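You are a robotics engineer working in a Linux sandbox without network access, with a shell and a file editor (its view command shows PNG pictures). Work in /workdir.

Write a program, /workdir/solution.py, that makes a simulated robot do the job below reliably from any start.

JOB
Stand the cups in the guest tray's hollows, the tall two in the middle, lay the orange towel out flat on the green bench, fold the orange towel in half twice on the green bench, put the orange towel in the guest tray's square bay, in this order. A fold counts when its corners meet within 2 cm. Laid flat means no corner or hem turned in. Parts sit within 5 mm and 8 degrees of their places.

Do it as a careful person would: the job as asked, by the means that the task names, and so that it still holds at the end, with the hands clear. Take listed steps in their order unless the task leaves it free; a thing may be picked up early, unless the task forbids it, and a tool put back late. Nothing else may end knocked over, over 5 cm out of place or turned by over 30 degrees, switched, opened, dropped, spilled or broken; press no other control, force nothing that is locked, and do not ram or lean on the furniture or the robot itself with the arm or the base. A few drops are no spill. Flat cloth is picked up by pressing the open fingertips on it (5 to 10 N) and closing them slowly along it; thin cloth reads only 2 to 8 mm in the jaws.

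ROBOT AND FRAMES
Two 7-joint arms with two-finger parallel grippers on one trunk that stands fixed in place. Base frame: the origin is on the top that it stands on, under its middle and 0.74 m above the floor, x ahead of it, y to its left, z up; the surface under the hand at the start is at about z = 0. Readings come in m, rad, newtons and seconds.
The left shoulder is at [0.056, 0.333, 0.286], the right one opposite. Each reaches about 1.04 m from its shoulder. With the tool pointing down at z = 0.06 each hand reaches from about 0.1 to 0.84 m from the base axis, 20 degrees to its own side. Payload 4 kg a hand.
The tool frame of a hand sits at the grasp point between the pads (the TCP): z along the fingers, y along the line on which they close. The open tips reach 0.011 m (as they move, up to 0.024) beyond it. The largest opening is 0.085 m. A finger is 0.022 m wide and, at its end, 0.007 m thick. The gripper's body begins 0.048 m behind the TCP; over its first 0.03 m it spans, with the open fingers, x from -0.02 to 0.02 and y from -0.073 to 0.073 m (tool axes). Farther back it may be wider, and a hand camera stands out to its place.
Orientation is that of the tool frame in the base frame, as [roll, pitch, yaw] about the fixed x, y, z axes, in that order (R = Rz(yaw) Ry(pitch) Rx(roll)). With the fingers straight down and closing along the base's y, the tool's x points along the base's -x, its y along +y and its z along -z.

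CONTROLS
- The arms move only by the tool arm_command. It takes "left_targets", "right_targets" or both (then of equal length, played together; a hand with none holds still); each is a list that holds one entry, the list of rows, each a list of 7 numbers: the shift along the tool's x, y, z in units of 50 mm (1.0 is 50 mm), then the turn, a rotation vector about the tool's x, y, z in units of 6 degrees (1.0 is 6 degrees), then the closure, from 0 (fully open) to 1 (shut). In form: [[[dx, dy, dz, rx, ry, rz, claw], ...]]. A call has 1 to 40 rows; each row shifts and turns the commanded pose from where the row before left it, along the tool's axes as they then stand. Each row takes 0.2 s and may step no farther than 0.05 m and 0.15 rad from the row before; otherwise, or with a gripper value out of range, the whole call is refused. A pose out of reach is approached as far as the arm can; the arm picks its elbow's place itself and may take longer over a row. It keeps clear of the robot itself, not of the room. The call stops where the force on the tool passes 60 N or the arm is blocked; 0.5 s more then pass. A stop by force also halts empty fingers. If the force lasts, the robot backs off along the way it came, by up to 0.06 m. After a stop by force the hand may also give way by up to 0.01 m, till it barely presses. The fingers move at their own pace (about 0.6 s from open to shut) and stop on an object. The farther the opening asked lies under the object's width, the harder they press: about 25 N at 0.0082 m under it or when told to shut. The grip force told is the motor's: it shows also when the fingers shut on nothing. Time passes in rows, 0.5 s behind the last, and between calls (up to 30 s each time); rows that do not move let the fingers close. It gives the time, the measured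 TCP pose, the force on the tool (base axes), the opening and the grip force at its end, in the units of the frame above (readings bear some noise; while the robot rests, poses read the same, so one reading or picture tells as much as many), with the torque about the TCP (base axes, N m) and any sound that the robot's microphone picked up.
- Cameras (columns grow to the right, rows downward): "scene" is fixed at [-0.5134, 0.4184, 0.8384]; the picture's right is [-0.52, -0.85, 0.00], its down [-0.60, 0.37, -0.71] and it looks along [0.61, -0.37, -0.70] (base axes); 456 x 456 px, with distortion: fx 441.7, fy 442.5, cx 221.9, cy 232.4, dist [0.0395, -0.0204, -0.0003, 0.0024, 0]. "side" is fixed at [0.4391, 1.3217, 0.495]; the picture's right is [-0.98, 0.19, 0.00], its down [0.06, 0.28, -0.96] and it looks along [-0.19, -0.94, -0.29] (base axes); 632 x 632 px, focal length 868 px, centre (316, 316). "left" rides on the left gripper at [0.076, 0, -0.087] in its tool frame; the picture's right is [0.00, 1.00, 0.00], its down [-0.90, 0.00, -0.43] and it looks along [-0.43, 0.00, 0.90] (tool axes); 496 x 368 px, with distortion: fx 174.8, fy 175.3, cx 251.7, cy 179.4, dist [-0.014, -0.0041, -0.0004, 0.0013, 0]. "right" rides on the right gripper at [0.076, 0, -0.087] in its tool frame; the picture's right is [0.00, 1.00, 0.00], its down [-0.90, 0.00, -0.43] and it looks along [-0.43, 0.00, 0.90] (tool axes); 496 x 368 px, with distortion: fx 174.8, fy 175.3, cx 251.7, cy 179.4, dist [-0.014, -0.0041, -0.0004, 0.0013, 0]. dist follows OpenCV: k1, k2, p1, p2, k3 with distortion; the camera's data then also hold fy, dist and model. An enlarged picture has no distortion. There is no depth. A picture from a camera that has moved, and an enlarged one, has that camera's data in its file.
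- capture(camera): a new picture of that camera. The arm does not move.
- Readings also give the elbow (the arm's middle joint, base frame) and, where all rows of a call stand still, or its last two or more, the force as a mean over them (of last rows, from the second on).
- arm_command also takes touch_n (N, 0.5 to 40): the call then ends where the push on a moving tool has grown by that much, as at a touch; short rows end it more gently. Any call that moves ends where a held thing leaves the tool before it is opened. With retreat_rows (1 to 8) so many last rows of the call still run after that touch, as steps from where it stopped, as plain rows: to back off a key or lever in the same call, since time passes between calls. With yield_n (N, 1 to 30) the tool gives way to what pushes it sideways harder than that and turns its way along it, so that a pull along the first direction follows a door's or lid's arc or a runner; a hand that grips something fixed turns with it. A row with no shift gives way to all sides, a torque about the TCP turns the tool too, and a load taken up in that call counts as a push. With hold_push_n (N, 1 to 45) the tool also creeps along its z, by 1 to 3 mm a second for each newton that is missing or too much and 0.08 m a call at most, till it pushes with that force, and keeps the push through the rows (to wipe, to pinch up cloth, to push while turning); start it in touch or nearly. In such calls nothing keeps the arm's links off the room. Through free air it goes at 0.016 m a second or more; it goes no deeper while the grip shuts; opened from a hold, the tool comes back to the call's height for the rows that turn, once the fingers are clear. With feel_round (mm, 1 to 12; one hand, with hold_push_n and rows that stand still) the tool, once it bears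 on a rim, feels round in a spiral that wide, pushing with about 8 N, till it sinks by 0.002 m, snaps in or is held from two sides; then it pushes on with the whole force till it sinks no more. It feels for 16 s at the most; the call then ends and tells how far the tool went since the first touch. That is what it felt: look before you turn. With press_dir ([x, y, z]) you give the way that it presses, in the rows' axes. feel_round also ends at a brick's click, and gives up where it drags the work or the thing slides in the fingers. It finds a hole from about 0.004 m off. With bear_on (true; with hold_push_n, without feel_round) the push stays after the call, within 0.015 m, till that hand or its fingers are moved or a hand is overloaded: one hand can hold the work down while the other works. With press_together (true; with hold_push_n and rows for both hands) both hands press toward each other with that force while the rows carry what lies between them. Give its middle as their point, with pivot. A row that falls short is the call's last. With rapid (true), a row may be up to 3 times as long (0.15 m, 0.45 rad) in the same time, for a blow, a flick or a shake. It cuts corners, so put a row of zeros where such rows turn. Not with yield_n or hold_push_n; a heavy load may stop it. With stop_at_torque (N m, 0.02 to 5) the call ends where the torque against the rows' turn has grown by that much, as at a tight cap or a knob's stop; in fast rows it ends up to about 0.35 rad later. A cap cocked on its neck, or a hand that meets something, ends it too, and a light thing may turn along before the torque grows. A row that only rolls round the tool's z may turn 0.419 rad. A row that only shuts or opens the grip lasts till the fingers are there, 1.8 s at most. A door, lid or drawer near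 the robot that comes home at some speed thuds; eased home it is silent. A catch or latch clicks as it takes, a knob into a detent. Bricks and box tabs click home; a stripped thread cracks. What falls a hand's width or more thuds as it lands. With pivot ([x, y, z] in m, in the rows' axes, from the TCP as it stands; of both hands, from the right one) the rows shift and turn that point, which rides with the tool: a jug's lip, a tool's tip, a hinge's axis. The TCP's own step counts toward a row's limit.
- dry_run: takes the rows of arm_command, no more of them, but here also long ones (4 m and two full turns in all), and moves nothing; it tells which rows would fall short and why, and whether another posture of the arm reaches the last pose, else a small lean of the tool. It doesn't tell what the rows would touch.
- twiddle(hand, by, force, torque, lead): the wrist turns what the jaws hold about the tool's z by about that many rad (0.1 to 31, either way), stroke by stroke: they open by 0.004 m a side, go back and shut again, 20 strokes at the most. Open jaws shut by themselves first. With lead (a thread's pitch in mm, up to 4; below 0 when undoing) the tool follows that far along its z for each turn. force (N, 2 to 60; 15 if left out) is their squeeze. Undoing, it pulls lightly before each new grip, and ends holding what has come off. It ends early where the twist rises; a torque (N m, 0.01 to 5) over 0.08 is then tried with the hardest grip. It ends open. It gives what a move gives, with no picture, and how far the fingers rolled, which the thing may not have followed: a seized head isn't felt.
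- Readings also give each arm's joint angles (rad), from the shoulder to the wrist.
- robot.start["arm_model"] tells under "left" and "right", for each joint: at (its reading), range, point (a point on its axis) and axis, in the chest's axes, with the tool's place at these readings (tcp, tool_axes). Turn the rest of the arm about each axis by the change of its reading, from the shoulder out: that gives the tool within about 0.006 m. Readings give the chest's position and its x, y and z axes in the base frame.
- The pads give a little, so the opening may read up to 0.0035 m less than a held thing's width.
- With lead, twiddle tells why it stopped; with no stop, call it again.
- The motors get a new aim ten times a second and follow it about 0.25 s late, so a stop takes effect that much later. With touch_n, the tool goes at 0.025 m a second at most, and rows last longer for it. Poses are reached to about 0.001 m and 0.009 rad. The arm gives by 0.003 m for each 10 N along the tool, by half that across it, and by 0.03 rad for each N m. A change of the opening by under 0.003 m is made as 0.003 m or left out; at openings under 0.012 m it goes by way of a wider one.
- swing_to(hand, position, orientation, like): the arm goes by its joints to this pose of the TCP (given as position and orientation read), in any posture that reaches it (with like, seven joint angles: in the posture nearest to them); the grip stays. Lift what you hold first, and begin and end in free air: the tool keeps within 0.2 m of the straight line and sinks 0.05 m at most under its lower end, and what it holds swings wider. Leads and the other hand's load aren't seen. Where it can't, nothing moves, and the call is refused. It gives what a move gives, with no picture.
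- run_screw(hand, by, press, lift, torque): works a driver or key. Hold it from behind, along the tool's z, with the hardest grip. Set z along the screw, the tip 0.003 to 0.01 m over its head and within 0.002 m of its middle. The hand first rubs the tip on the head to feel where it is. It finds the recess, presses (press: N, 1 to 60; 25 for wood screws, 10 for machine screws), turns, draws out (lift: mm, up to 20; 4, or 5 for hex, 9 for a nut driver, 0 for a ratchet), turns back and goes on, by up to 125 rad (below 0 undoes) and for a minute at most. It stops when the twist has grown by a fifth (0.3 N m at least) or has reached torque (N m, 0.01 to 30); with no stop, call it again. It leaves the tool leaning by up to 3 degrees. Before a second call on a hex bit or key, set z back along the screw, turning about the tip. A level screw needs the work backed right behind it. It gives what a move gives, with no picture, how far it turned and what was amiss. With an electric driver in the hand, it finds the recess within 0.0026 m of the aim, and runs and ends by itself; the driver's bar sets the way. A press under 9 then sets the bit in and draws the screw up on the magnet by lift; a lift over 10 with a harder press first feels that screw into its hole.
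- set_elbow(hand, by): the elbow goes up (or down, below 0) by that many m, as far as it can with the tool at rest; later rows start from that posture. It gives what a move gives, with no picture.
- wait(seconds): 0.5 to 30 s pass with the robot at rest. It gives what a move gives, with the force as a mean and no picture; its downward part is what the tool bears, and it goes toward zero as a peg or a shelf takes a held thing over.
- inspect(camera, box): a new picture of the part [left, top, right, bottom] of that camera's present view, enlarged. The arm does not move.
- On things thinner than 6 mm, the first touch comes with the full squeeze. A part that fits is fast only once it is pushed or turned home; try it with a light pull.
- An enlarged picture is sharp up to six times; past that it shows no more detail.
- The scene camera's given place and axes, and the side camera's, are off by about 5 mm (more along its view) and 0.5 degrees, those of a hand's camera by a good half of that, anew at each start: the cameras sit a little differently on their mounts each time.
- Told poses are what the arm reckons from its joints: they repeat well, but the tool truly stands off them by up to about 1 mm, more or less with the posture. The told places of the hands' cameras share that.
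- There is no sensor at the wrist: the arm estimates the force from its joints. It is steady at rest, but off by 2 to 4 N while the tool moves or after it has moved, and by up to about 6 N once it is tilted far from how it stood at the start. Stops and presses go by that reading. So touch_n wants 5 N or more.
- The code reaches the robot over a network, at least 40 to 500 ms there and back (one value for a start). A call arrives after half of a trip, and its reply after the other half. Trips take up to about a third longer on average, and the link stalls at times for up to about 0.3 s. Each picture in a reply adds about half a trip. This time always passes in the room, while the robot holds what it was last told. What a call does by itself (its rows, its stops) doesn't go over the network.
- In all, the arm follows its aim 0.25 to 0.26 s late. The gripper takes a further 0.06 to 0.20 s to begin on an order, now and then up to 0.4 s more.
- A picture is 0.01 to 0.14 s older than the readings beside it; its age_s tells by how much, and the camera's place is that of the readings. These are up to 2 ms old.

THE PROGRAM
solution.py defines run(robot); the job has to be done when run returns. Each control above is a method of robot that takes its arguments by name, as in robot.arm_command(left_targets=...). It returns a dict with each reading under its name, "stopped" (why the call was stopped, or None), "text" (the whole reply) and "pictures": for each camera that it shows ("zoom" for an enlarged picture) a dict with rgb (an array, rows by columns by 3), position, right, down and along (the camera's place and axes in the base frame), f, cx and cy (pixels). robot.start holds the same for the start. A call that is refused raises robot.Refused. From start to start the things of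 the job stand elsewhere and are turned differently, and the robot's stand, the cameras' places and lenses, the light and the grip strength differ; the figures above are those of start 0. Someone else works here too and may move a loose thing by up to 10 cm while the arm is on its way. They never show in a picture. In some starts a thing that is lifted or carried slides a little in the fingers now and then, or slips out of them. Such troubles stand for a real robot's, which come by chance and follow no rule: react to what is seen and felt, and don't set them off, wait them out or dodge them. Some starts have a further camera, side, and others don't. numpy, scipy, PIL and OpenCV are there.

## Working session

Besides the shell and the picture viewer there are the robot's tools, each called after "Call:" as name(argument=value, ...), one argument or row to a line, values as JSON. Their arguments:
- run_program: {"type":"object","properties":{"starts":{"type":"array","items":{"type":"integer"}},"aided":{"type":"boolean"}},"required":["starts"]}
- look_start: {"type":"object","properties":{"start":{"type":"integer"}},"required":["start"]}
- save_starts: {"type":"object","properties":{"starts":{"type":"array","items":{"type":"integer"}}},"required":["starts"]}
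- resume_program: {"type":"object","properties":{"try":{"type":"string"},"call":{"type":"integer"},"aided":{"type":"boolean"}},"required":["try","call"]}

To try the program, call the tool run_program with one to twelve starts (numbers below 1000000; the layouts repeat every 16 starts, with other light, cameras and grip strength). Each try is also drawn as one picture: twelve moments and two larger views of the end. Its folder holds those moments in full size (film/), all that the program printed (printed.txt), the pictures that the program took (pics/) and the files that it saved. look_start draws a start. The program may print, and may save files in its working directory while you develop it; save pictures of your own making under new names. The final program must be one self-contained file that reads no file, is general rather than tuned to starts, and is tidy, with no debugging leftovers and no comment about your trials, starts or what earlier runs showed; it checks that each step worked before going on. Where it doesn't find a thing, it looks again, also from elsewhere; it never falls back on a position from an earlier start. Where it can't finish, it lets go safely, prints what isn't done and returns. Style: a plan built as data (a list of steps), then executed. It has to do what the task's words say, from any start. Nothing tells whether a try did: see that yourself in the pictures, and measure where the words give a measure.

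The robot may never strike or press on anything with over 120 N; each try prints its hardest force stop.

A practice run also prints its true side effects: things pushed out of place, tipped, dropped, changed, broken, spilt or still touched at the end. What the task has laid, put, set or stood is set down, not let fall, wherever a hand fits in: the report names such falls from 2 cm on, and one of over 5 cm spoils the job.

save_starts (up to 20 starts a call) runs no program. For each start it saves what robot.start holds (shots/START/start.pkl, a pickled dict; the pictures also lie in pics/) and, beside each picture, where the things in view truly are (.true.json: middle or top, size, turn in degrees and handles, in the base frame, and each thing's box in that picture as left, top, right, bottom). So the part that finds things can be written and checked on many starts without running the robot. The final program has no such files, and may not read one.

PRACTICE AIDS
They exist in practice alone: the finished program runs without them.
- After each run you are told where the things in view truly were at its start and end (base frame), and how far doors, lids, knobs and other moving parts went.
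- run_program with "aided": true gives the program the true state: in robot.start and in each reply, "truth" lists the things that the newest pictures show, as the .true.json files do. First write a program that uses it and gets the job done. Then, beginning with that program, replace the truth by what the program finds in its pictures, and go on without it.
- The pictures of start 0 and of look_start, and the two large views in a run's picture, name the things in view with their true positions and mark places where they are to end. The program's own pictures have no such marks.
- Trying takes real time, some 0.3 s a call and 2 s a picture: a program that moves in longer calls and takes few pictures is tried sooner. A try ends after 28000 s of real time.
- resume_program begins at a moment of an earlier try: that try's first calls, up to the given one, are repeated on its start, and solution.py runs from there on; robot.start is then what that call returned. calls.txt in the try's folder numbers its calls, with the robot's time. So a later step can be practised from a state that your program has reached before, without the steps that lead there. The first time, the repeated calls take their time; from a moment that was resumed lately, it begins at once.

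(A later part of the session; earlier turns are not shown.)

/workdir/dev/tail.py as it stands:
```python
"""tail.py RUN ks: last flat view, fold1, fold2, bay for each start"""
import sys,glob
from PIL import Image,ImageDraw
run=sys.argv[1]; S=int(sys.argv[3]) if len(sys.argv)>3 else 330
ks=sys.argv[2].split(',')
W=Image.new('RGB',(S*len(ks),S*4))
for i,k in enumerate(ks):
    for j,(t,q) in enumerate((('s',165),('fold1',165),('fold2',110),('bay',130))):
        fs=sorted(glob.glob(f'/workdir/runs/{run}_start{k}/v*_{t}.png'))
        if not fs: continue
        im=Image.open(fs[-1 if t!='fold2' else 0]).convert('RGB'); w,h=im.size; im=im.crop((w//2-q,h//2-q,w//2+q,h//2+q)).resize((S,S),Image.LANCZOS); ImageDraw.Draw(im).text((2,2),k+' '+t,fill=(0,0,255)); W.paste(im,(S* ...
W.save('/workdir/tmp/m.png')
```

View /workdir/tmp/m.png

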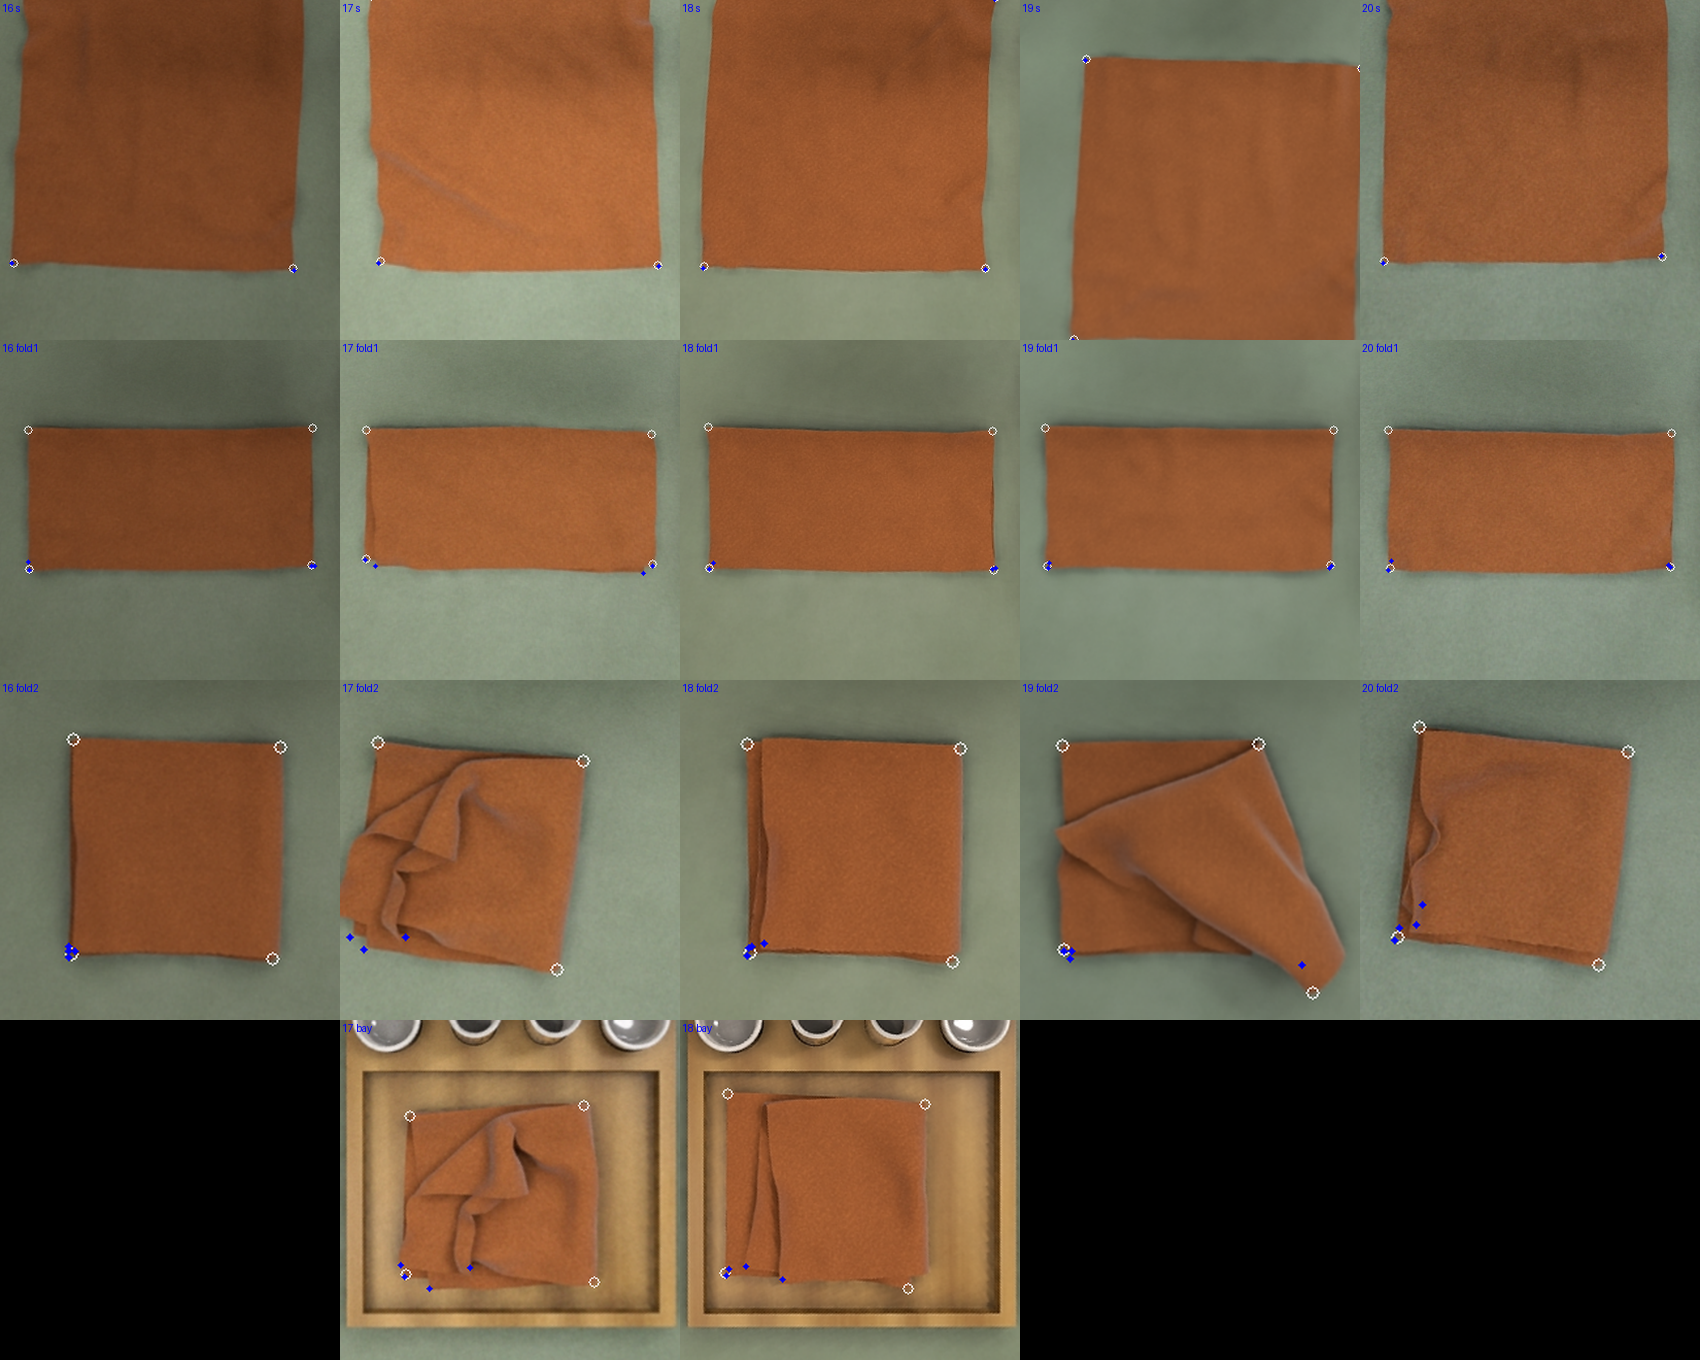

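```bash
cd /workdir && python3 dev/tail.py 025 22,24,25,27 340; ls dev dev/src_v23; cat dev/fold_midline.py
```

```text
dev:
c1.py
callno.py
core_v1.py
devhead.py
devtail.py
e1.py
e10.py
e10head.py
e10lib.py
e11.py
e12.py
e13.py
e14.py
e14lib.py
e15.py
e15lib.py
e16.py
e17.py
e17lib.py
e18.py
e19.py
e2.py
e20.py
e3.py
e4.py
e5.py
e6.py
e6lib.py
e7.py
e8.py
e9.py
f1.py
fake.py
fk.py
fk2.py
fk3.py
fk4.py
fold_midline.py
gapchk.py
kmont.py
lib0.py
mk.sh
mk2.sh
mk3.sh
mont.py
off1.py
off2.py
off3.py
off4.py
off5.py
pack.py
passes.py
seq.py
sh.sh
slip.py
src_v23
sum10.py
sum9.py
tail.py
tips.py

dev/src_v23:
10_core.py
30_outline.py
40_cloth.py
45_spread.py
50_fold.py

# ---------------------------------------------------------------- folding the towel

AHEAD, LEFT = np.eye(2)
RUN_UP = 0.2                         # how far a hanging fold is dragged as it is laid down


def from_side(quad, way):
    """The quad's corners, starting with those of the side that faces this way."""
    return np.roll(quad, -np.argmax((quad + np.roll(quad, -1, 0)) @ way), 0)


def folding_way(grip, way, end, low):
    """The poses that lift a pinched middle line till both halves hang, and lay them down toward `way`."""
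    top = TOWEL_SIDE / 2 - grip.opening / 2
    last = grip.but(xy=end, opening=0.0, heading=grip.heading + wrap(bearing(way) + np.pi / 2 - grip.heading, np.pi))
    laying = [last.shifted(-way * run).but(z=z) for run, z in (
        (RUN_UP, top + 0.012), (0.17, top - 0.004), (0.12, top - 0.018), (0.06, 0.45 * top), (0.02, low + 0.008), (0, low))]
    return [grip, grip.but(opening=0.0).blend(laying[0], 0.3).but(z=0.08)] + laying


def let_fall(rig, hands, way, wipe, opening=0.03):
    """Open the jaws, and wipe the fold over toward `way` with the finger that is behind it."""
    apart = {h: rig.pose[h].shifted(way * 0.003).but(opening=opening) for h in hands}
    rig.move({h: [rig.pose[h].blend(p, 0.5), p, p, p.shifted(way * wipe, 0.004), p.shifted(way * wipe).but(z=0.06),
                  p.shifted(way * wipe).but(z=0.11)] for h, p in apart.items()}, step=0.015)


def lay_over(rig, ways, way):
    rig.move({h: poses[1:3] for h, poses in ways.items()}, step=0.025)
    gaps(rig, 'hang', way)  # DEV
    rig.move({h: poses[3:] for h, poses in ways.items()}, step=0.02)
    gaps(rig, 'laid', way)  # DEV
    let_fall(rig, ways, way, 0.035)


def fold_once(job):
    """Both hands pinch the ends of the middle line. The hem that was smoothed last goes underneath."""
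    rig, way = job.rig, AHEAD * (job.laid.onward if job.laid else -1)
    a, b, c, d = from_side(job.towel.quad, -LEFT)
    ends = {"right": (a + b) / 2, "left": (c + d) / 2}
    line = unit(ends["left"] - ends["right"])
    back = leftward(line) * np.sign(leftward(line) @ -way)
    half = dist(*ends.values()) / 2 - 0.02
    ways = rig.fit_all({h: folding_way(Pose(ends[h] - SIDE[h] * 0.02 * line + 0.004 * back, 0.0, bearing(line), 0.036),
                                       way, job.work + 0.065 * way + SIDE[h] * half * LEFT, 0.012) for h in HANDS})
    if len(pinch(rig, together(ways, 0), both_fingers(HANDS))) < 2:
        return smooth_out(rig, {h: 0.04 for h in HANDS}, both_fingers(HANDS))
    job.laid = Laid(job.work + 0.065 * way, way[0], False)
    lay_over(rig, ways, way)


def fold_again(job, opening=0.069, depth=0.005, closing=0.005, shift=0.004):
    """The left hand pinches the middle of the strip through both layers, and lays it down toward the tray."""
    rig = job.rig
    a, b, c, d = from_side(job.towel.quad, AHEAD * job.laid.onward)
    length = unit(b - a + c - d) * job.laid.onward
    middle = (a + b + c + d) / 4
    middle = middle + (((c + d) / 2 - middle) @ length - shift) * length
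    grip = Pose(middle + 0.004 * unit(a + b - c - d), 0.0, bearing(length) - np.pi / 2, opening)
    ways = rig.fit_all({"left": folding_way(grip, LEFT, np.array([job.tray.bay[0], job.work[1] + 0.07]), 0.014)})
    pinch(rig, together(ways, 0), both_fingers(ways), 2, depth, closing)
    if not 2.3 * LAYER < rig.width("left") < 5 * LAYER:
        smooth_out(rig, {"left": opening + 0.006}, both_fingers(ways), 2)
        return False
    lay_over(rig, ways, LEFT)
    return True


def carry_to_bay(job, depth=0.035):
    """Take the packet by its fold and draw it over the tray's rim into the bay."""
    rig = job.rig
    a, b, _, _ = from_side(job.towel.quad, LEFT)
    inward, opening = leftward(unit(b - a)), depth + 0.012
    grip = Pose((a + b) / 2 + inward * (depth - opening / 2), 0.0, bearing(-inward) - np.pi / 2, opening)
    lifted = grip.shifted(inward * opening / 2 + 0.02 * LEFT).but(z=0.045, opening=0.0)
    end = Pose(job.tray.bay + LEFT * (0.069 - 0.6 * depth), 0.021, 0.0, 0.0)
    way = rig.fit_all({"left": [grip, lifted] + [end.shifted(-LEFT * run).but(z=z) for run, z in (
        (0.2, 0.055), (0.08, 0.05), (0.02, 0.027), (0, 0.021))]})["left"]
    pinch(rig, {"left": way[0]}, {"left": inward}, 4)
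    rig.go("left", *way[1:], step=0.02)
    let_fall(rig, ["left"], LEFT, 0.02, 0.026)
```

View /workdir/tmp/m.png

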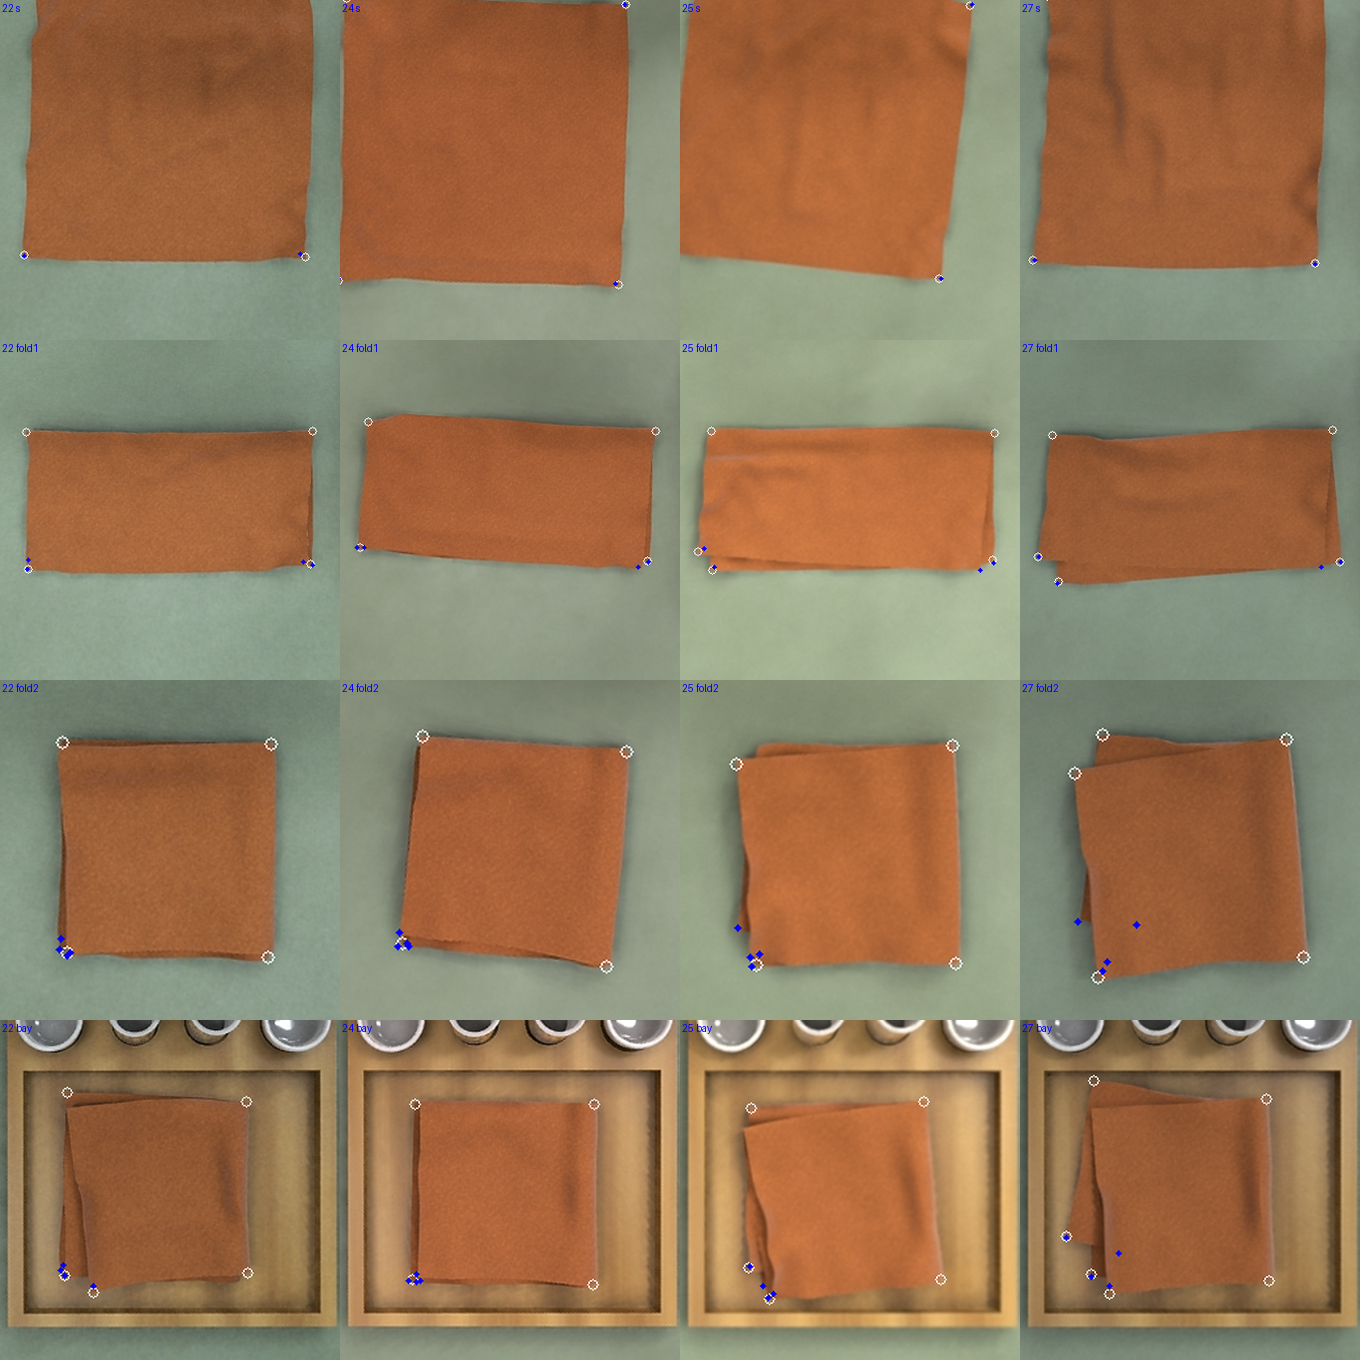

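```bash
cd /workdir && ls runs | sed 's/_start.*//' | uniq -c | tr '\n' ' '; echo; for r in 016 017 018 019 020 021 022; do echo "== $r"; python3 dev/sum9.py $r 2>/dev/null | cut -c1-330 | head -30; done
```

```text
      1 002       1 003       4 004       6 005       1 006      12 007       1 008       1 009      12 010      12 011      12 012       1 013       1 014      12 015       1 016      12 017      12 018      12 019       1 020       1 021      12 022       1 023      12 024      12 025 
== 016
9: H3.6/3.6 up=25 hang=68 touch=41 drag=21 drag2=22 laid=35
== 017
0: H3.1/0.0 A195(L33,c17,0.26) H7.4/1.6 A595(L213,c17,0.8) H2.3/2.3 A73(L256,c10,0.97) iron A737(L262,c6,0.97) iron A74(L263,c8,0.98) 
    VAR 0 0.055 0.035 0.03 H2.3/2.3 hang=11 laid=10 opened=10 1=10(z15) H9.0 hang=54 laid=53 opened=53 2=63(z26) H2.0 pinched=64 hang=69 laid=70 opened=69 bay=69(z35) BAY [0.014, -0.021]
1: H5.9/2.2 A614(L218,c12,0.8) H2.2/2.2 A752(L268,c6,0.99) 
    VAR 1 0.075 0.035 0.03 H2.2/2.2 hang=33 laid=9 opened=9 1=9(z15) H3.3 hang=37 laid=22 opened=22 2=22(z27) H4.4 pinched=24 hang=23 laid=16 opened=17 bay=17(z34) BAY [0.005, 0.002]
2: H4.1/2.0 A656(L231,c11,0.84) H2.4/2.4 A758(L270,c7,0.97) 
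    VAR 2 0.055 0.0 0.03 H2.0/2.4 hang=36 laid=10 opened=10 1=10(z15) H8.0 hang=59 laid=97 opened=98 2=98(z35) H2.0 pinched=99 hang=97 laid=101 opened=100 bay=100(z44) BAY [0.003, -0.014]
3: H4.0/1.2 A591(L210,c18,0.78) H2.4/2.4 A746(L266,c4,0.97) 
    VAR 3 0.075 0.0 0.03 H2.0/2.0 hang=13 laid=11 opened=11 1=11(z14) H3.2 hang=33 laid=27 opened=27 2=27(z26) H2.8 pinched=26 hang=27 laid=21 opened=21 bay=21(z37) BAY [0.003, -0.004]
4: H3.2/2.4 A582(L220,c12,0.77) H2.4/2.4 A747(L266,c4,0.98) 
    VAR 4 0.055 0.035 0.04 H2.4/2.4 hang=19 laid=8 opened=8 1=8(z14) H3.6 hang=51 laid=57 opened=56 2=53(z23) H4.3 pinched=53 hang=47 laid=41 opened=40 bay=41(z32) BAY [0.003, 0.004]
5: H3.6/2.1 A606(L210,c3,0.8) H4.0/2.3 A604(L207,c5,0.79) H2.3/2.3 A735(L264,c8,0.98) 
    VAR 5 0.075 0.035 0.04 H2.3/2.3 hang=15 laid=14 opened=14 1=14(z15) H3.6 hang=40 laid=23 opened=24 2=24(z35) H3.2 pinched=24 hang=23 laid=26 opened=24 bay=24(z37) BAY [0.007, -0.004]
6: H2.7/2.4 A586(L211,c21,0.79) H2.4/2.4 A728(L261,c9,0.98) iron A729(L262,c9,0.98) iron A729(L262,c8,0.98) 
    VAR 6 0.055 0.0 0.04 H2.4/2.4 hang=22 laid=25 opened=25 1=25(z15) H3.6 hang=50 laid=36 opened=36 2=36(z33) H6.0 pinched=32 hang=31 laid=30 opened=30 bay=30(z39) BAY [0.001, 0.017]
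7: H3.2/2.0 A566(L188,c12,0.75) H3.2/2.4 A584(L211,c10,0.76) H2.4/2.4 A743(L259,c8,0.95) iron A743(L264,c7,0.96) 
    VAR 7 0.075 0.0 0.04 H2.0/2.4 hang=21 laid=23 opened=22 1=22(z14) H9.2 hang=65 laid=89 opened=89 2=89(z32) H8.4 pinched=86 hang=91 laid=94 opened=94 bay=94(z36) BAY [0.014, -0.013]
8: H2.3/2.3 A552(L200,c17,0.74) H2.3/0.0 A597(L199,c5,0.8) H2.3/2.3 A73(L262,c5,0.98) iron A732(L264,c3,0.98) 
    VAR 8 0.055 0.035 0.05 H2.3/2.3 hang=19 laid=10 opened=10 1=10(z16) H3.5 hang=45 laid=23 opened=24 2=23(z24) H4.3 pinched=24 hang=23 laid=23 opened=23 bay=23(z31) BAY [0.003, 0.004]
9: H3.6/2.3 A609(L210,c20,0.81) H2.3/2.3 A74(L267,c5,0.97) 
    VAR 9 0.075 0.035 0.05 H2.3/2.3 hang=21 laid=12 opened=12 1=12(z15) H3.3 hang=27 laid=16 opened=16 2=16(z26) H3.3 pinched=14 hang=13 laid=30 opened=29 bay=29(z32) BAY [-0.003, 0.001]
10: H4.0/2.5 A56(L203,c11,0.75) H2.5/2.5 A741(L263,c4,0.98) iron A744(L267,c3,0.99) 
    VAR 10 0.055 0.0 0.05 H2.5/2.5 hang=22 laid=9 opened=9 1=9(z14) H10.5 hang=34 laid=27 opened=27 2=27(z20) H4.0 pinched=26 hang=26 laid=21 opened=21 bay=21(z37) BAY [0.0, 0.004]
11: H2.9/2.0 A605(L212,c9,0.79) H2.3/2.3 A758(L269,c5,0.99) 
    VAR 11 0.075 0.0 0.05 H2.3/2.3 hang=26 laid=55 opened=55 1=55(z15) H3.2 hang=53 laid=55 opened=56 2=55(z28) H4.8 pinched=55 hang=55 laid=52 opened=52 bay=52(z37) BAY [-0.001, 0.005]
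== 018
0: H2.3/0.0 A194(L40,c14,0.26) H3.5/1.2 A239(L82,c26,0.32) H3.1/3.5 A274(L71,c43,0.36) H3.5/3.5 A527(L146,c30,0.7) H3.1/5.9 A551(L164,c27,0.73) H3.1/3.5 A559(L161,c23,0.73) H3.1/2.3 A562(L180,c10,0.75) H2.3/2.3 A72(L255,c15,0.96) iron A724(L259,c9,0.96) 
    VAR 0 0.036 0 0 !!AttributeError: 'NoneType' object has no attribute 'quad' ::   t 281.9 arm | l [0.4503,-0.0898,0.3412] F[-0.3,-0.9,-1.4] w0.0846 g0.1 ez0.61 q[0.8,0.7,-0.0,0.8,0.0,1.7,2.3] | r [0.3796,-0.4808,0.2316] F[-0.9,-1.4,0.1] w0.085 g0.0 ez0.70 q[-0.8,0.2,-0.4,1.9,0.1,1.1,2.8]  
1: H3.7/1.9 A73(L255,c6,0.95) iron A731(L256,c6,0.95) iron A73(L254,c6,0.95) iron A729(L253,c6,0.95) H2.2/2.2 A751(L264,c4,0.97) 
    VAR 1 0.05 0 0 H2.2/2.2 hang=17 laid=8 opened=9 1=9(z18) H5.9/1.9 hang=54 laid=45 opened=45 2=43(z25) H4.1 pinched=45 hang=45 laid=48 opened=50 bay=50(z33) BAY [-0.011, 0.001]
2: H2.8/2.0 A64(L221,c13,0.82) H2.4/2.4 A754(L264,c7,0.96) 
    VAR 2 0.07 0 0 H2.4/2.0 hang=34 laid=9 opened=8 1=8(z16) H5.2/4.1 hang=47 laid=33 opened=33 2=33(z23) H2.8 pinched=32 hang=31 laid=24 opened=25 bay=25(z34) BAY [-0.005, 0.002]
3: H4.0/0.8 A178(L59,c13,0.23) H2.4/4.0 A462(L164,c23,0.61) H2.4/3.6 !!<run_path>.Trouble: an arm did not get to its pose ::   t 92.0 arm | l [0.2648,-0.0141,0.3323] F[5.3,-29.4,0.8] w0.0028 g43.9 ez0.70 q[0.7,0.2,-0.5,1.6,0.1,1.3,1.5] | r [0.263,-0.1678,0.3314] F[-3.6,29.3,-0.1] w0.0052 g43.5 ez0.70 q[-0.2,-0.2,-0.7,1.9,-0.1,1.
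4: H7.9/2.4 A604(L217,c8,0.79) H2.4/2.4 A745(L266,c7,1.0) 
    VAR 4 0.05 1 0 H2.4/2.4 A668(L233,c5,0.88) H3.2/2.9 A672(L238,c5,0.89) iron A671(L241,c4,0.89) iron A666(L240,c4,0.89) H2.4/4.0 A659(L229,c24,0.87) H3.6/6.0 A652(L224,c27,0.86) H4.3/6.5 A649(L226,c28,0.85) H2.4/2.4 A64(L227,c9,0.85) H2.4/2.4 A635(L227,c27,0.84) H0.0/3.2 A627(L214,c22,0.83) !!AttributeError: 'NoneType' object
5: H4.0/0.0 A184(L70,c13,0.25) H4.0/2.3 A554(L212,c14,0.74) H2.3/2.3 A73(L263,c6,0.98) iron A736(L264,c5,0.98) 
    VAR 5 0.07 1 0 H2.3/2.3 A733(L264,c8,0.97) H2.3/2.3 hang=18 laid=12 opened=12 1=12(z16) H3.2/3.6 hang=35 laid=41 opened=40 2=40(z27) H8.0 pinched=40 hang=40 laid=41 opened=42 bay=58(z41) BAY [0.0, -0.008]
6: H3.6/2.4 A581(L213,c12,0.79) H2.4/2.4 A733(L266,c4,0.98) 
    VAR 6 0.036 0 0.004 H2.4/2.4 hang=21 laid=5 opened=5 1=5(z13) H6.5/2.0 hang=65 laid=39 opened=39 2=38(z24) H4.1 pinched=47 hang=47 laid=51 opened=50 bay=50(z32) BAY [0.002, 0.007]
7: H4.0/1.6 A58(L198,c7,0.76) H2.0/2.4 A726(L257,c8,0.94) iron A75(L266,c6,0.99) 
    VAR 7 0.05 0 0.004 H2.4/2.4 hang=25 laid=7 opened=6 1=6(z15) H10.0/8.8 hang=87 laid=78 opened=79 2=78(z31) H2.4 pinched=80 hang=79 laid=78 opened=78 bay=78(z33) BAY [-0.008, -0.023]
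8: H3.1/2.7 A507(L204,c5,0.67) H2.0/2.3 A729(L260,c6,0.98) iron A735(L264,c6,0.99) 
    VAR 8 0.07 0 0.004 H2.3/2.3 hang=28 laid=4 opened=4 1=4(z15) H3.9/3.9 hang=36 laid=32 opened=32 2=32(z23) H3.1 pinched=35 hang=35 laid=28 opened=27 bay=27(z36) BAY [-0.005, 0.001]
9: H4.0/1.7 A595(L213,c16,0.78) H2.3/2.3 A742(L264,c5,1.0) 
    VAR 9 0.036 1 0.004 H2.3/2.3 A734(L259,c7,0.97) iron A743(L262,c7,0.98) iron A744(L264,c5,0.99) H2.3/2.0 hang=9 laid=20 opened=19 1=17(z18) H4.0/2.3 hang=51 laid=42 opened=41 2=41(z27) H2.6 pinched=40 hang=44 laid=46 opened=45 bay=45(z35) BAY [0.019, -0.003]
10: H3.2/2.5 A59(L204,c14,0.79) H2.5/2.5 A735(L263,c5,0.98) 
    VAR 10 0.05 1 0.004 H2.5/2.5 A733(L258,c6,0.96) iron A741(L266,c6,0.98) H2.5/2.5 hang=19 laid=6 opened=6 1=6(z14) H4.0/10.7 hang=50 laid=36 opened=36 2=36(z32) H3.5 pinched=40 hang=49 laid=49 opened=50 bay=50(z42) BAY [-0.001, -0.001]
11: H2.9/2.3 A587(L197,c10,0.76) H2.3/2.9 A757(L268,c4,0.99) 
    VAR 11 0.07 1 0.004 H2.0/2.3 A761(L260,c15,1.0) iron A759(L268,c7,0.98) H2.0/2.3 hang=10 laid=16 opened=16 1=16(z16) H4.8/4.4 hang=26 laid=30 opened=30 2=26(z21) H3.6 pinched=25 hang=25 laid=22 opened=24 bay=24(z29) BAY [0.001, -0.005]
== 019
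0: A176(L24,c34,0.24) 
    VAR cycle 0 H2.7/0.0 A188(L26,c36,0.27) H2.7/0.0 A196(L26,c31,0.28) H3.1/2.3 A604(L210,c18,0.8) H2.3/2.3 A735(L264,c6,0.98) H2.3/2.3 hang=18 laid=5 1=5(z14) 
    VAR 0.069 0.005 0.005 H3.1 hang=66 laid=23 2=24(z36) lack16 
    VAR cycle 1 hangout H9.0 A379(L128,c26,0.52) H2.3/2.0 A688(L211,c34,0.92) H2.3/2.3 A715(L231,c35,0.95) H2.3/2.3 A713(L229,c35,0.93) H2.3/2.3 A716(L237,c36,0.95) hangout H1.6 A353(L64,c58,0.48) H2.3/2.3 A731(L255,c13,0.97) iron A735(L261,c10,0.97) iron A736(L262,c9,0.98) H2.3/2.3 hang=8 laid=11 1=11(z16) 
    VAR 0.08 0.005 0.005 H9.4 1=14(z26) H3.9 hang=36 laid=22 2=22(z34) lack8 H9.7 bay=51(z42) BAY [0.002, -0.011]
1: A17(L43,c14,0.23) 
    VAR cycle 0 H2.2/1.9 A603(L210,c10,0.78) H3.0/2.2 A755(L268,c6,0.98) H2.2/2.2 hang=16 laid=4 1=4(z15) 
    VAR 0.08 0.005 0.005 H3.3 hang=72 laid=72 2=67(z26) lack5 
    VAR cycle 1 hangout H1.9 A322(L60,c62,0.44) H1.5/2.2 A252(L96,c71,0.35) H1.1/3.3 A323(L128,c94,0.44) H2.2/0.0 A327(L140,c148,0.45) H2.2/1.9 A686(L232,c8,0.89) H2.2/2.2 A705(L234,c21,0.91) !!<run_path>.Trouble: an arm did not get to its pose ::   t 382.8 arm | l [0.2462,0.0146,0.0323] F[-1.2,-5.0,24.3] w0.0352 g0.1 ez0.63 q[1
2: A163(L62,c21,0.23) 
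    VAR cycle 0 H2.4/2.0 A507(L203,c166,0.65) H2.4/2.4 A674(L236,c8,0.86) H2.4/3.2 A665(L237,c7,0.86) H2.0/2.4 A761(L270,c5,1.0) H2.4/2.0 hang=21 laid=15 1=15(z23) 
    VAR 0.069 0.0026 0.005 H3.2 hang=51 laid=36 2=36(z27) lack10 
    VAR cycle 1 hangout H2.0 A307(L71,c24,0.41) H0.8/2.8 A31(L72,c24,0.42) H2.4/2.0 A713(L237,c15,0.91) iron A747(L254,c15,0.96) iron A752(L259,c12,0.97) H0.0/2.0 A736(L248,c12,0.95) iron A754(L259,c12,0.97) iron A757(L263,c12,0.98) H2.0/2.4 hang=25 laid=24 1=24(z14) 
    VAR 0.069 0.005 0.014 H4.1 hang=42 laid=41 2=41(z32) lack32 H2.4 bay=38(z41) BAY [0.003, 0.004]
3: A184(L61,c21,0.25) 
    VAR cycle 0 H2.4/1.6 A49(L197,c14,0.64) H2.4/0.0 A504(L152,c26,0.66) H6.0/2.0 !!<run_path>.Trouble: an arm did not get to its pose :: 0.0257] F[-3.0,-1.0,6.0] w0.0264 g0.2 ez0.42 q[-0.2,1.3,-1.5,2.5,1.4,1.3,0.9]  {'right hand out of reach, approached as far as the arm can': 'row 4 (row 4: joint 4 at its end (1 is at the shou
4: A181(L61,c53,0.24) 
    VAR cycle 0 H3.6/2.9 !!<run_path>.Trouble: an arm did not get to its pose :: 0.0424] F[2.5,2.2,2.8] w0.0029 g31.6 ez0.66 q[0.3,0.5,-0.2,2.5,0.5,0.2,2.2]  {'right hand out of reach, approached as far as the arm can': 'row 21 (row 21: joint 4 at its end (1 is at the shoulder); short by 0.003 m and 0.0 rad)'}
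5: A173(L48,c11,0.24) 
    VAR cycle 0 hangout H6.3 A268(L80,c43,0.37) H4.0/3.2 A333(L61,c42,0.46) H2.3/2.3 A715(L253,c10,0.95) iron !!<run_path>.Trouble: an arm did not get to its pose :: 813,0.2296] F[0.5,2.5,2.9] w0.0853 g0.0 ez0.70 q[-0.5,0.2,-0.1,1.9,0.0,1.0,2.9]  {'left hand out of reach, approached as far as the arm can': 'row 1 (row 1: joint 4
6: A164(L62,c11,0.24) 
    VAR cycle 0 H4.4/2.4 A592(L220,c5,0.8) H2.4/2.4 A728(L264,c5,0.98) H2.4/2.4 hang=16 laid=5 1=5(z14) 
    VAR 0.069 0.0026 0.005 H4.8 hang=45 laid=11 2=12(z21) lack3 
    VAR cycle 1 hangout H2.7 A291(L73,c55,0.41) H2.0/1.5 A442(L139,c18,0.6) H0.0/2.7 A443(L139,c13,0.6) H2.0/2.4 A714(L246,c23,0.96) H2.4/2.4 A723(L250,c17,0.98) H2.4/3.6 A7(L234,c10,0.94) iron !!<run_path>.Trouble: the hands do not get there ::   t 323.5 arm | l [0.4012,-0.0901,0.3394] F[2.0,1.4,0.3] w0.0852 g0.0 ez0.63 q[0.7,0
7: A188(L56,c20,0.25) 
    VAR cycle 0 H8.8/1.2 A257(L81,c73,0.36) H4.0/2.4 A272(L112,c73,0.38) H2.4/2.4 A696(L228,c10,0.91) iron !!<run_path>.Trouble: the hands do not get there ::   t 107.8 arm | l [0.4505,-0.0897,0.3403] F[-0.3,-0.2,-1.2] w0.0852 g0.1 ez0.61 q[0.7,0.7,-0.4,0.8,0.3,1.7,2.2] | r [0.3798,-0.4812,0.2318] F[0.3,-1.2,-2.5] w0.0852 g0.0 e
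8: A182(L16,c6,0.25) 
    VAR cycle 0 H2.3/1.6 A261(L66,c52,0.37) H2.0/2.3 A371(L2,c70,0.5) H2.3/3.1 A699(L249,c7,0.94) iron A719(L262,c3,0.96) iron !!<run_path>.Trouble: the hands do not get there ::   t 132.5 arm | l [0.3708,-0.1012,0.3415] F[0.0,-0.9,-0.3] w0.0846 g0.1 ez0.64 q[0.8,0.6,-0.4,1.0,0.2,1.6,2.1] | r [0.3801,-0.4798,0.2315] F[0.9,2.2,1.
9: A164(L50,c52,0.23) 
    VAR cycle 0 H3.6/2.3 A588(L207,c10,0.78) H2.3/2.3 A741(L266,c5,0.98) H2.3/2.3 hang=13 laid=6 1=5(z13) 
== 020
10: start=4 half=5 H3.2 held=10 opened=2 half=3 H3.2 held=3 opened=5
== 021
10: start=4 H5.3 held=3 a1=4 a2=4 a3=99 a4=67 opened=13 wiped=4
== 022
0: A177(L20,c38,0.24) H6.6/0.0 A19(L0,c20,0.27) H3.1/2.0 A615(L228,c17,0.81) H2.3/2.0 A698(L242,c10,0.92) H2.3/2.0 A698(L230,c8,0.93) H2.3/2.3 A725(L254,c14,0.96) H2.3/2.3 A739(L256,c12,0.99) hangout H0.0 A741(L259,c9,0.99) H2.3/2.0 A716(L247,c26,0.95) H2.3/2.3 A721(L240,c31,0.95)
1: A17(L43,c14,0.23) hangout H3.3 A265(L122,c44,0.36) H3.0/3.7 A311(L45,c24,0.43) H4.1/1.9 A572(L165,c56,0.74) H2.2/2.2 A75(L264,c8,0.99) 
    VAR 0.17 H2.2/2.2 laid=61 opened=18 1=14(z15) H8.9 laid=80 opened=72 2=13(z26) lack4 H3.0 pinched=17 laid=18 opened=17 bay=17(z30) BAY [0.001, 0.004]
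2: A163(L62,c21,0.23) H3.6/1.5 A582(L226,c4,0.75) H2.4/1.5 A667(L234,c12,0.84) H2.4/2.8 A759(L269,c6,0.98) 
    VAR 0.23 H1.5/2.4 laid=79 opened=90 1=67(z19) H4.8 laid=63 opened=64 !!<run_path>.Trouble: an arm did not get to its pose :: 0.232] F[0.8,0.9,-0.3] w0.0853 g0.0 ez0.70 q[-0.4,0.2,0.0,1.9,-0.0,1.0,-1.2]  {'left hand out of reach, approached as far as the arm can': 'row 19 (row 19: joint 4 at its end (1 is at the shoulder); sh
3: A184(L65,c20,0.25) H3.6/2.4 A593(L216,c13,0.78) H2.0/2.4 A746(L267,c6,0.98) 
    VAR 0.11 H2.4/2.4 laid=59 opened=55 1=27(z23) H3.6 laid=67 opened=9 2=14(z21) lack7 H7.6 pinched=12 laid=8 opened=9 bay=9(z31) BAY [-0.002, 0.002]
4: A181(L62,c51,0.24) H2.4/1.9 A592(L216,c9,0.79) H1.9/2.4 A743(L266,c5,0.98) 
    VAR 0.17 H2.4/2.4 laid=58 opened=61 1=26(z21) H2.9 laid=68 opened=33 2=15(z21) lack5 H4.3 pinched=14 laid=14 opened=15 bay=15(z34) BAY [0.001, 0.009]
5: A173(L43,c12,0.24) H4.0/2.7 A521(L202,c4,0.69) H8.8/2.3 A613(L196,c15,0.82) H2.3/2.7 A739(L259,c6,0.99) H2.7/2.3 A744(L262,c6,0.99) 
    VAR 0.23 H2.3/2.3 laid=73 opened=87 1=8(z16) H8.8 laid=69 opened=19 !!<run_path>.Trouble: an arm did not get to its pose :: 9,0.231] F[1.7,-0.1,1.6] w0.0848 g0.1 ez0.70 q[-0.3,0.2,0.2,1.9,-0.0,1.0,-1.1]  {'left hand out of reach, approached as far as the arm can': 'row 1 (row 1: joint 4 at its end (1 is at the shoulder); sho
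6: A164(L62,c11,0.24) H6.8/2.4 A6(L224,c8,0.81) H2.4/2.4 A726(L264,c4,0.98) 
    VAR 0.11 H2.7/2.4 laid=59 opened=24 1=10(z20) H8.0 laid=62 opened=28 2=14(z18) lack6 H3.6 pinched=19 laid=25 opened=25 bay=25(z35) BAY [0.005, 0.01]
7: A189(L56,c20,0.25) H3.6/2.4 A541(L198,c8,0.71) H1.6/2.4 A735(L264,c9,0.96) 
    VAR 0.17 H2.4/2.8 laid=66 opened=52 1=15(z20) H3.2 laid=71 opened=75 !!<run_path>.Trouble: an arm did not get to its pose :: 0.2301] F[3.0,-0.8,-0.1] w0.0852 g0.1 ez0.70 q[-0.4,0.2,0.1,1.9,-0.0,1.0,-1.1]  {'left hand out of reach, approached as far as the arm can': 'row 1 (row 1: joint 4 at its end (1 is at the shoulder); sh
8: A182(L16,c7,0.25) H2.3/3.5 A271(L86,c23,0.38) H3.1/2.7 A288(L118,c22,0.4) H2.7/2.3 A56(L217,c8,0.74) H2.0/2.3 A624(L234,c18,0.83) H2.0/2.3 A651(L231,c13,0.87) H2.3/2.3 A668(L239,c9,0.88) H2.7/2.3 A693(L233,c22,0.93) hangout H0.0 A708(L245,c17,0.95) H2.3/2.3 A709(L244,c15,0.95)
9: A164(L52,c50,0.23) H3.6/1.3 A213(L91,c35,0.3) H4.0/2.3 A436(L70,c36,0.57) H2.3/2.6 A599(L210,c21,0.77) H2.0/2.3 A66(L228,c16,0.88) H2.3/2.0 A721(L252,c14,0.95) H2.3/2.3 A73(L250,c15,0.97) H2.3/2.3 A736(L253,c15,0.99) H2.3/2.3 A724(L252,c16,0.96) hangout H1.3 A257(L113,c93,0.36)
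10: A171(L6,c65,0.24) H4.0/2.0 A542(L198,c9,0.73) H2.5/2.5 A734(L265,c5,0.98) 
    VAR 0.17 H2.5/2.5 laid=63 opened=22 1=11(z27) H5.3 laid=64 opened=19 2=11(z24) lack4 H6.7 pinched=11 laid=12 opened=12 bay=12(z29) BAY [0.003, 0.014]
11: A183(L38,c21,0.25) H3.2/2.0 A506(L138,c37,0.65) H2.3/2.0 A73(L238,c30,0.94) H2.3/2.0 A728(L247,c22,0.94) H2.3/2.3 A768(L272,c5,0.98) 
    VAR 0.23 H2.3/2.3 laid=78 opened=20 1=8(z16) H2.3 laid=50 opened=22 2=26(z22) lack6 H3.2 pinched=23 laid=26 opened=26 bay=26(z28) BAY [-0.004, 0.005]
```

```bash
cd /workdir && cat dev/callno.py; cat dev/e20.py | head -40; grep -n "GAPS 1\|DONE" runs/025_start19/log.txt; grep -B3 -A8 "GAPS 1" runs/025_start19/log.txt | cut -c1-150; tail -22 runs/025_start19/calls.txt | cut -c1-150
```

```text
import sys,glob
run,tag=sys.argv[1:3]
for d in sorted(glob.glob(f'/workdir/runs/{run}_start*'),key=lambda d:int(d.split('start')[1])):
    t=None; out=[]; calls=[l.split() for l in open(d+'/calls.txt') if l[0].isdigit()]
    for l in open(d+'/log.txt'):
        if l.startswith('  t'): t=float(l.split()[1])
        if l.startswith('TOWEL '+tag+' '): out.append(next((f'{c[0]}({c[1]}s)' for c in calls if float(c[1])>t and c[3]=='inspect'),None))
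    print(d.split('/')[-1],out)
def untuck(job,k):
    rig=job.rig; o=job.towel; corner=o.quad[k]; inward=unit(o.centre-corner)
    grip=Pose(o.corners[k]+0.04*inward,0.0,bearing(inward),PINCH); shut=grip.but(opening=0.0)
    ways={h:rig.fit(h,[grip,shut.but(z=0.04),shut.shifted(0.004*inward).but(z=0.022),shut.shifted(0.024*inward).but(z=0.003),shut.shifted(-0.012*inward).but(z=0.002)]) for h in HANDS}
    h='left' if ways['left'] else 'right'; w=ways[h]; note('HAND',h,w[0].heading,w[0].lean); look=at_height(o.corners[k],0.01)
    if not pinch(rig,{h:w[0]},both_fingers([h])): return
    for p,tag in zip(w[1:],('up','mid','down','out')):
        rig.go(h,p,step=0.008); gaps(rig,tag); snap(rig,tag,'side',look,0.06)
    smooth_out(rig,{h:PINCH},both_fingers([h])); gaps(rig,'free'); snap(rig,'free','side',look,0.06)
def main(robot):
    job=Job(robot); rig=job.rig; job.look(job.work); gaps(rig,'start')
    untuck(job,job.towel.lacks.argmax()); job.look(job.work)
106:DONE stand the cups in the tray
158:DONE lay the towel flat
171:GAPS 1 along [57, -217, -218, 55] across [-484, -481, -486, -486] 0.52 0.013 z [1, 4, 5, 2]
173:DONE fold the towel in half
  t 327.9 arm | l [0.3274,0.0376,0.1335] F[-0.7,-0.1,-2.3] w0.03 g0.0 ez0.67 q[0.9,0.4,0.1,1.9,-0.0,0.8,0.8] | r [0.3811,-0.4801,0.2316] F[0.3,-0.5,0.
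  t 332.1 arm | l [0.4498,-0.0789,0.3404] F[-0.7,0.4,-1.3] w0.085 g0.0 ez0.62 q[0.7,0.7,-0.3,0.8,0.2,1.7,2.3] | r [0.3811,-0.4797,0.2314] F[0.3,-0.5,0
TOWEL fold1 [[0.484, 0.057, 0.001], [0.481, -0.217, 0.004], [0.486, -0.218, 0.005], [0.486, 0.055, 0.002]] 0.52 0.013
GAPS 1 along [57, -217, -218, 55] across [-484, -481, -486, -486] 0.52 0.013 z [1, 4, 5, 2]
SIZE [280, 136, 275, 139] [2, 1, 6, 1]
DONE fold the towel in half
  t 335.8 arm | l [0.4349,0.0475,0.1219] F[-0.4,-0.5,-0.4] w0.0503 g0.0 ez0.64 q[0.4,0.6,-0.3,1.7,0.2,0.8,2.4] | r [0.3812,-0.4796,0.2314] F[0.5,-0.5,
  t 337.4 arm | l [0.4351,0.0472,0.0228] F[-0.9,0.8,4.6] w0.0507 g0.8 ez0.59 q[0.5,0.8,-0.2,1.8,0.2,0.6,2.3] | r [0.3811,-0.4797,0.2315] F[0.4,-0.4,0.
  t 340.7 arm | l [0.4349,0.0221,0.0479] F[0.1,-0.7,-2.3] w0.0094 g35.7 ez0.60 q[0.5,0.7,-0.2,1.7,0.2,0.7,2.3] | r [0.3812,-0.4796,0.2314] F[0.3,-0.4,
HELD [0.0094]
TOWEL pinched [[0.478, 0.039, 0.037], [0.481, -0.214, 0.003], [0.486, -0.215, 0.005], [0.48, 0.036, 0.045]] 0.47 0.045
  t 344.7 arm | l [0.4279,-0.1732,0.0397] F[-0.2,-0.3,-1.9] w0.0094 g35.9 ez0.51 q[0.8,1.0,-0.2,1.1,0.2,1.0,2.1] | r [0.3811,-0.4797,0.2314] F[0.3,-0.
107 293.9 s arm_command
108 298.3 s arm_command
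109 301.6 s arm_command
110 301.9 s inspect
111 306.3 s arm_command
112 309.5 s arm_command
113 311.9 s arm_command
114 315.3 s arm_command
115 317.7 s arm_command
116 321.3 s arm_command
117 324.7 s arm_command
118 327.9 s arm_command
119 332.1 s arm_command
120 332.4 s inspect
121 335.8 s arm_command
122 337.4 s arm_command
123 340.7 s arm_command
124 344.7 s arm_command
125 348.1 s arm_command
126 353.1 s arm_command
127 356.3 s arm_command
128 356.6 s inspect
```

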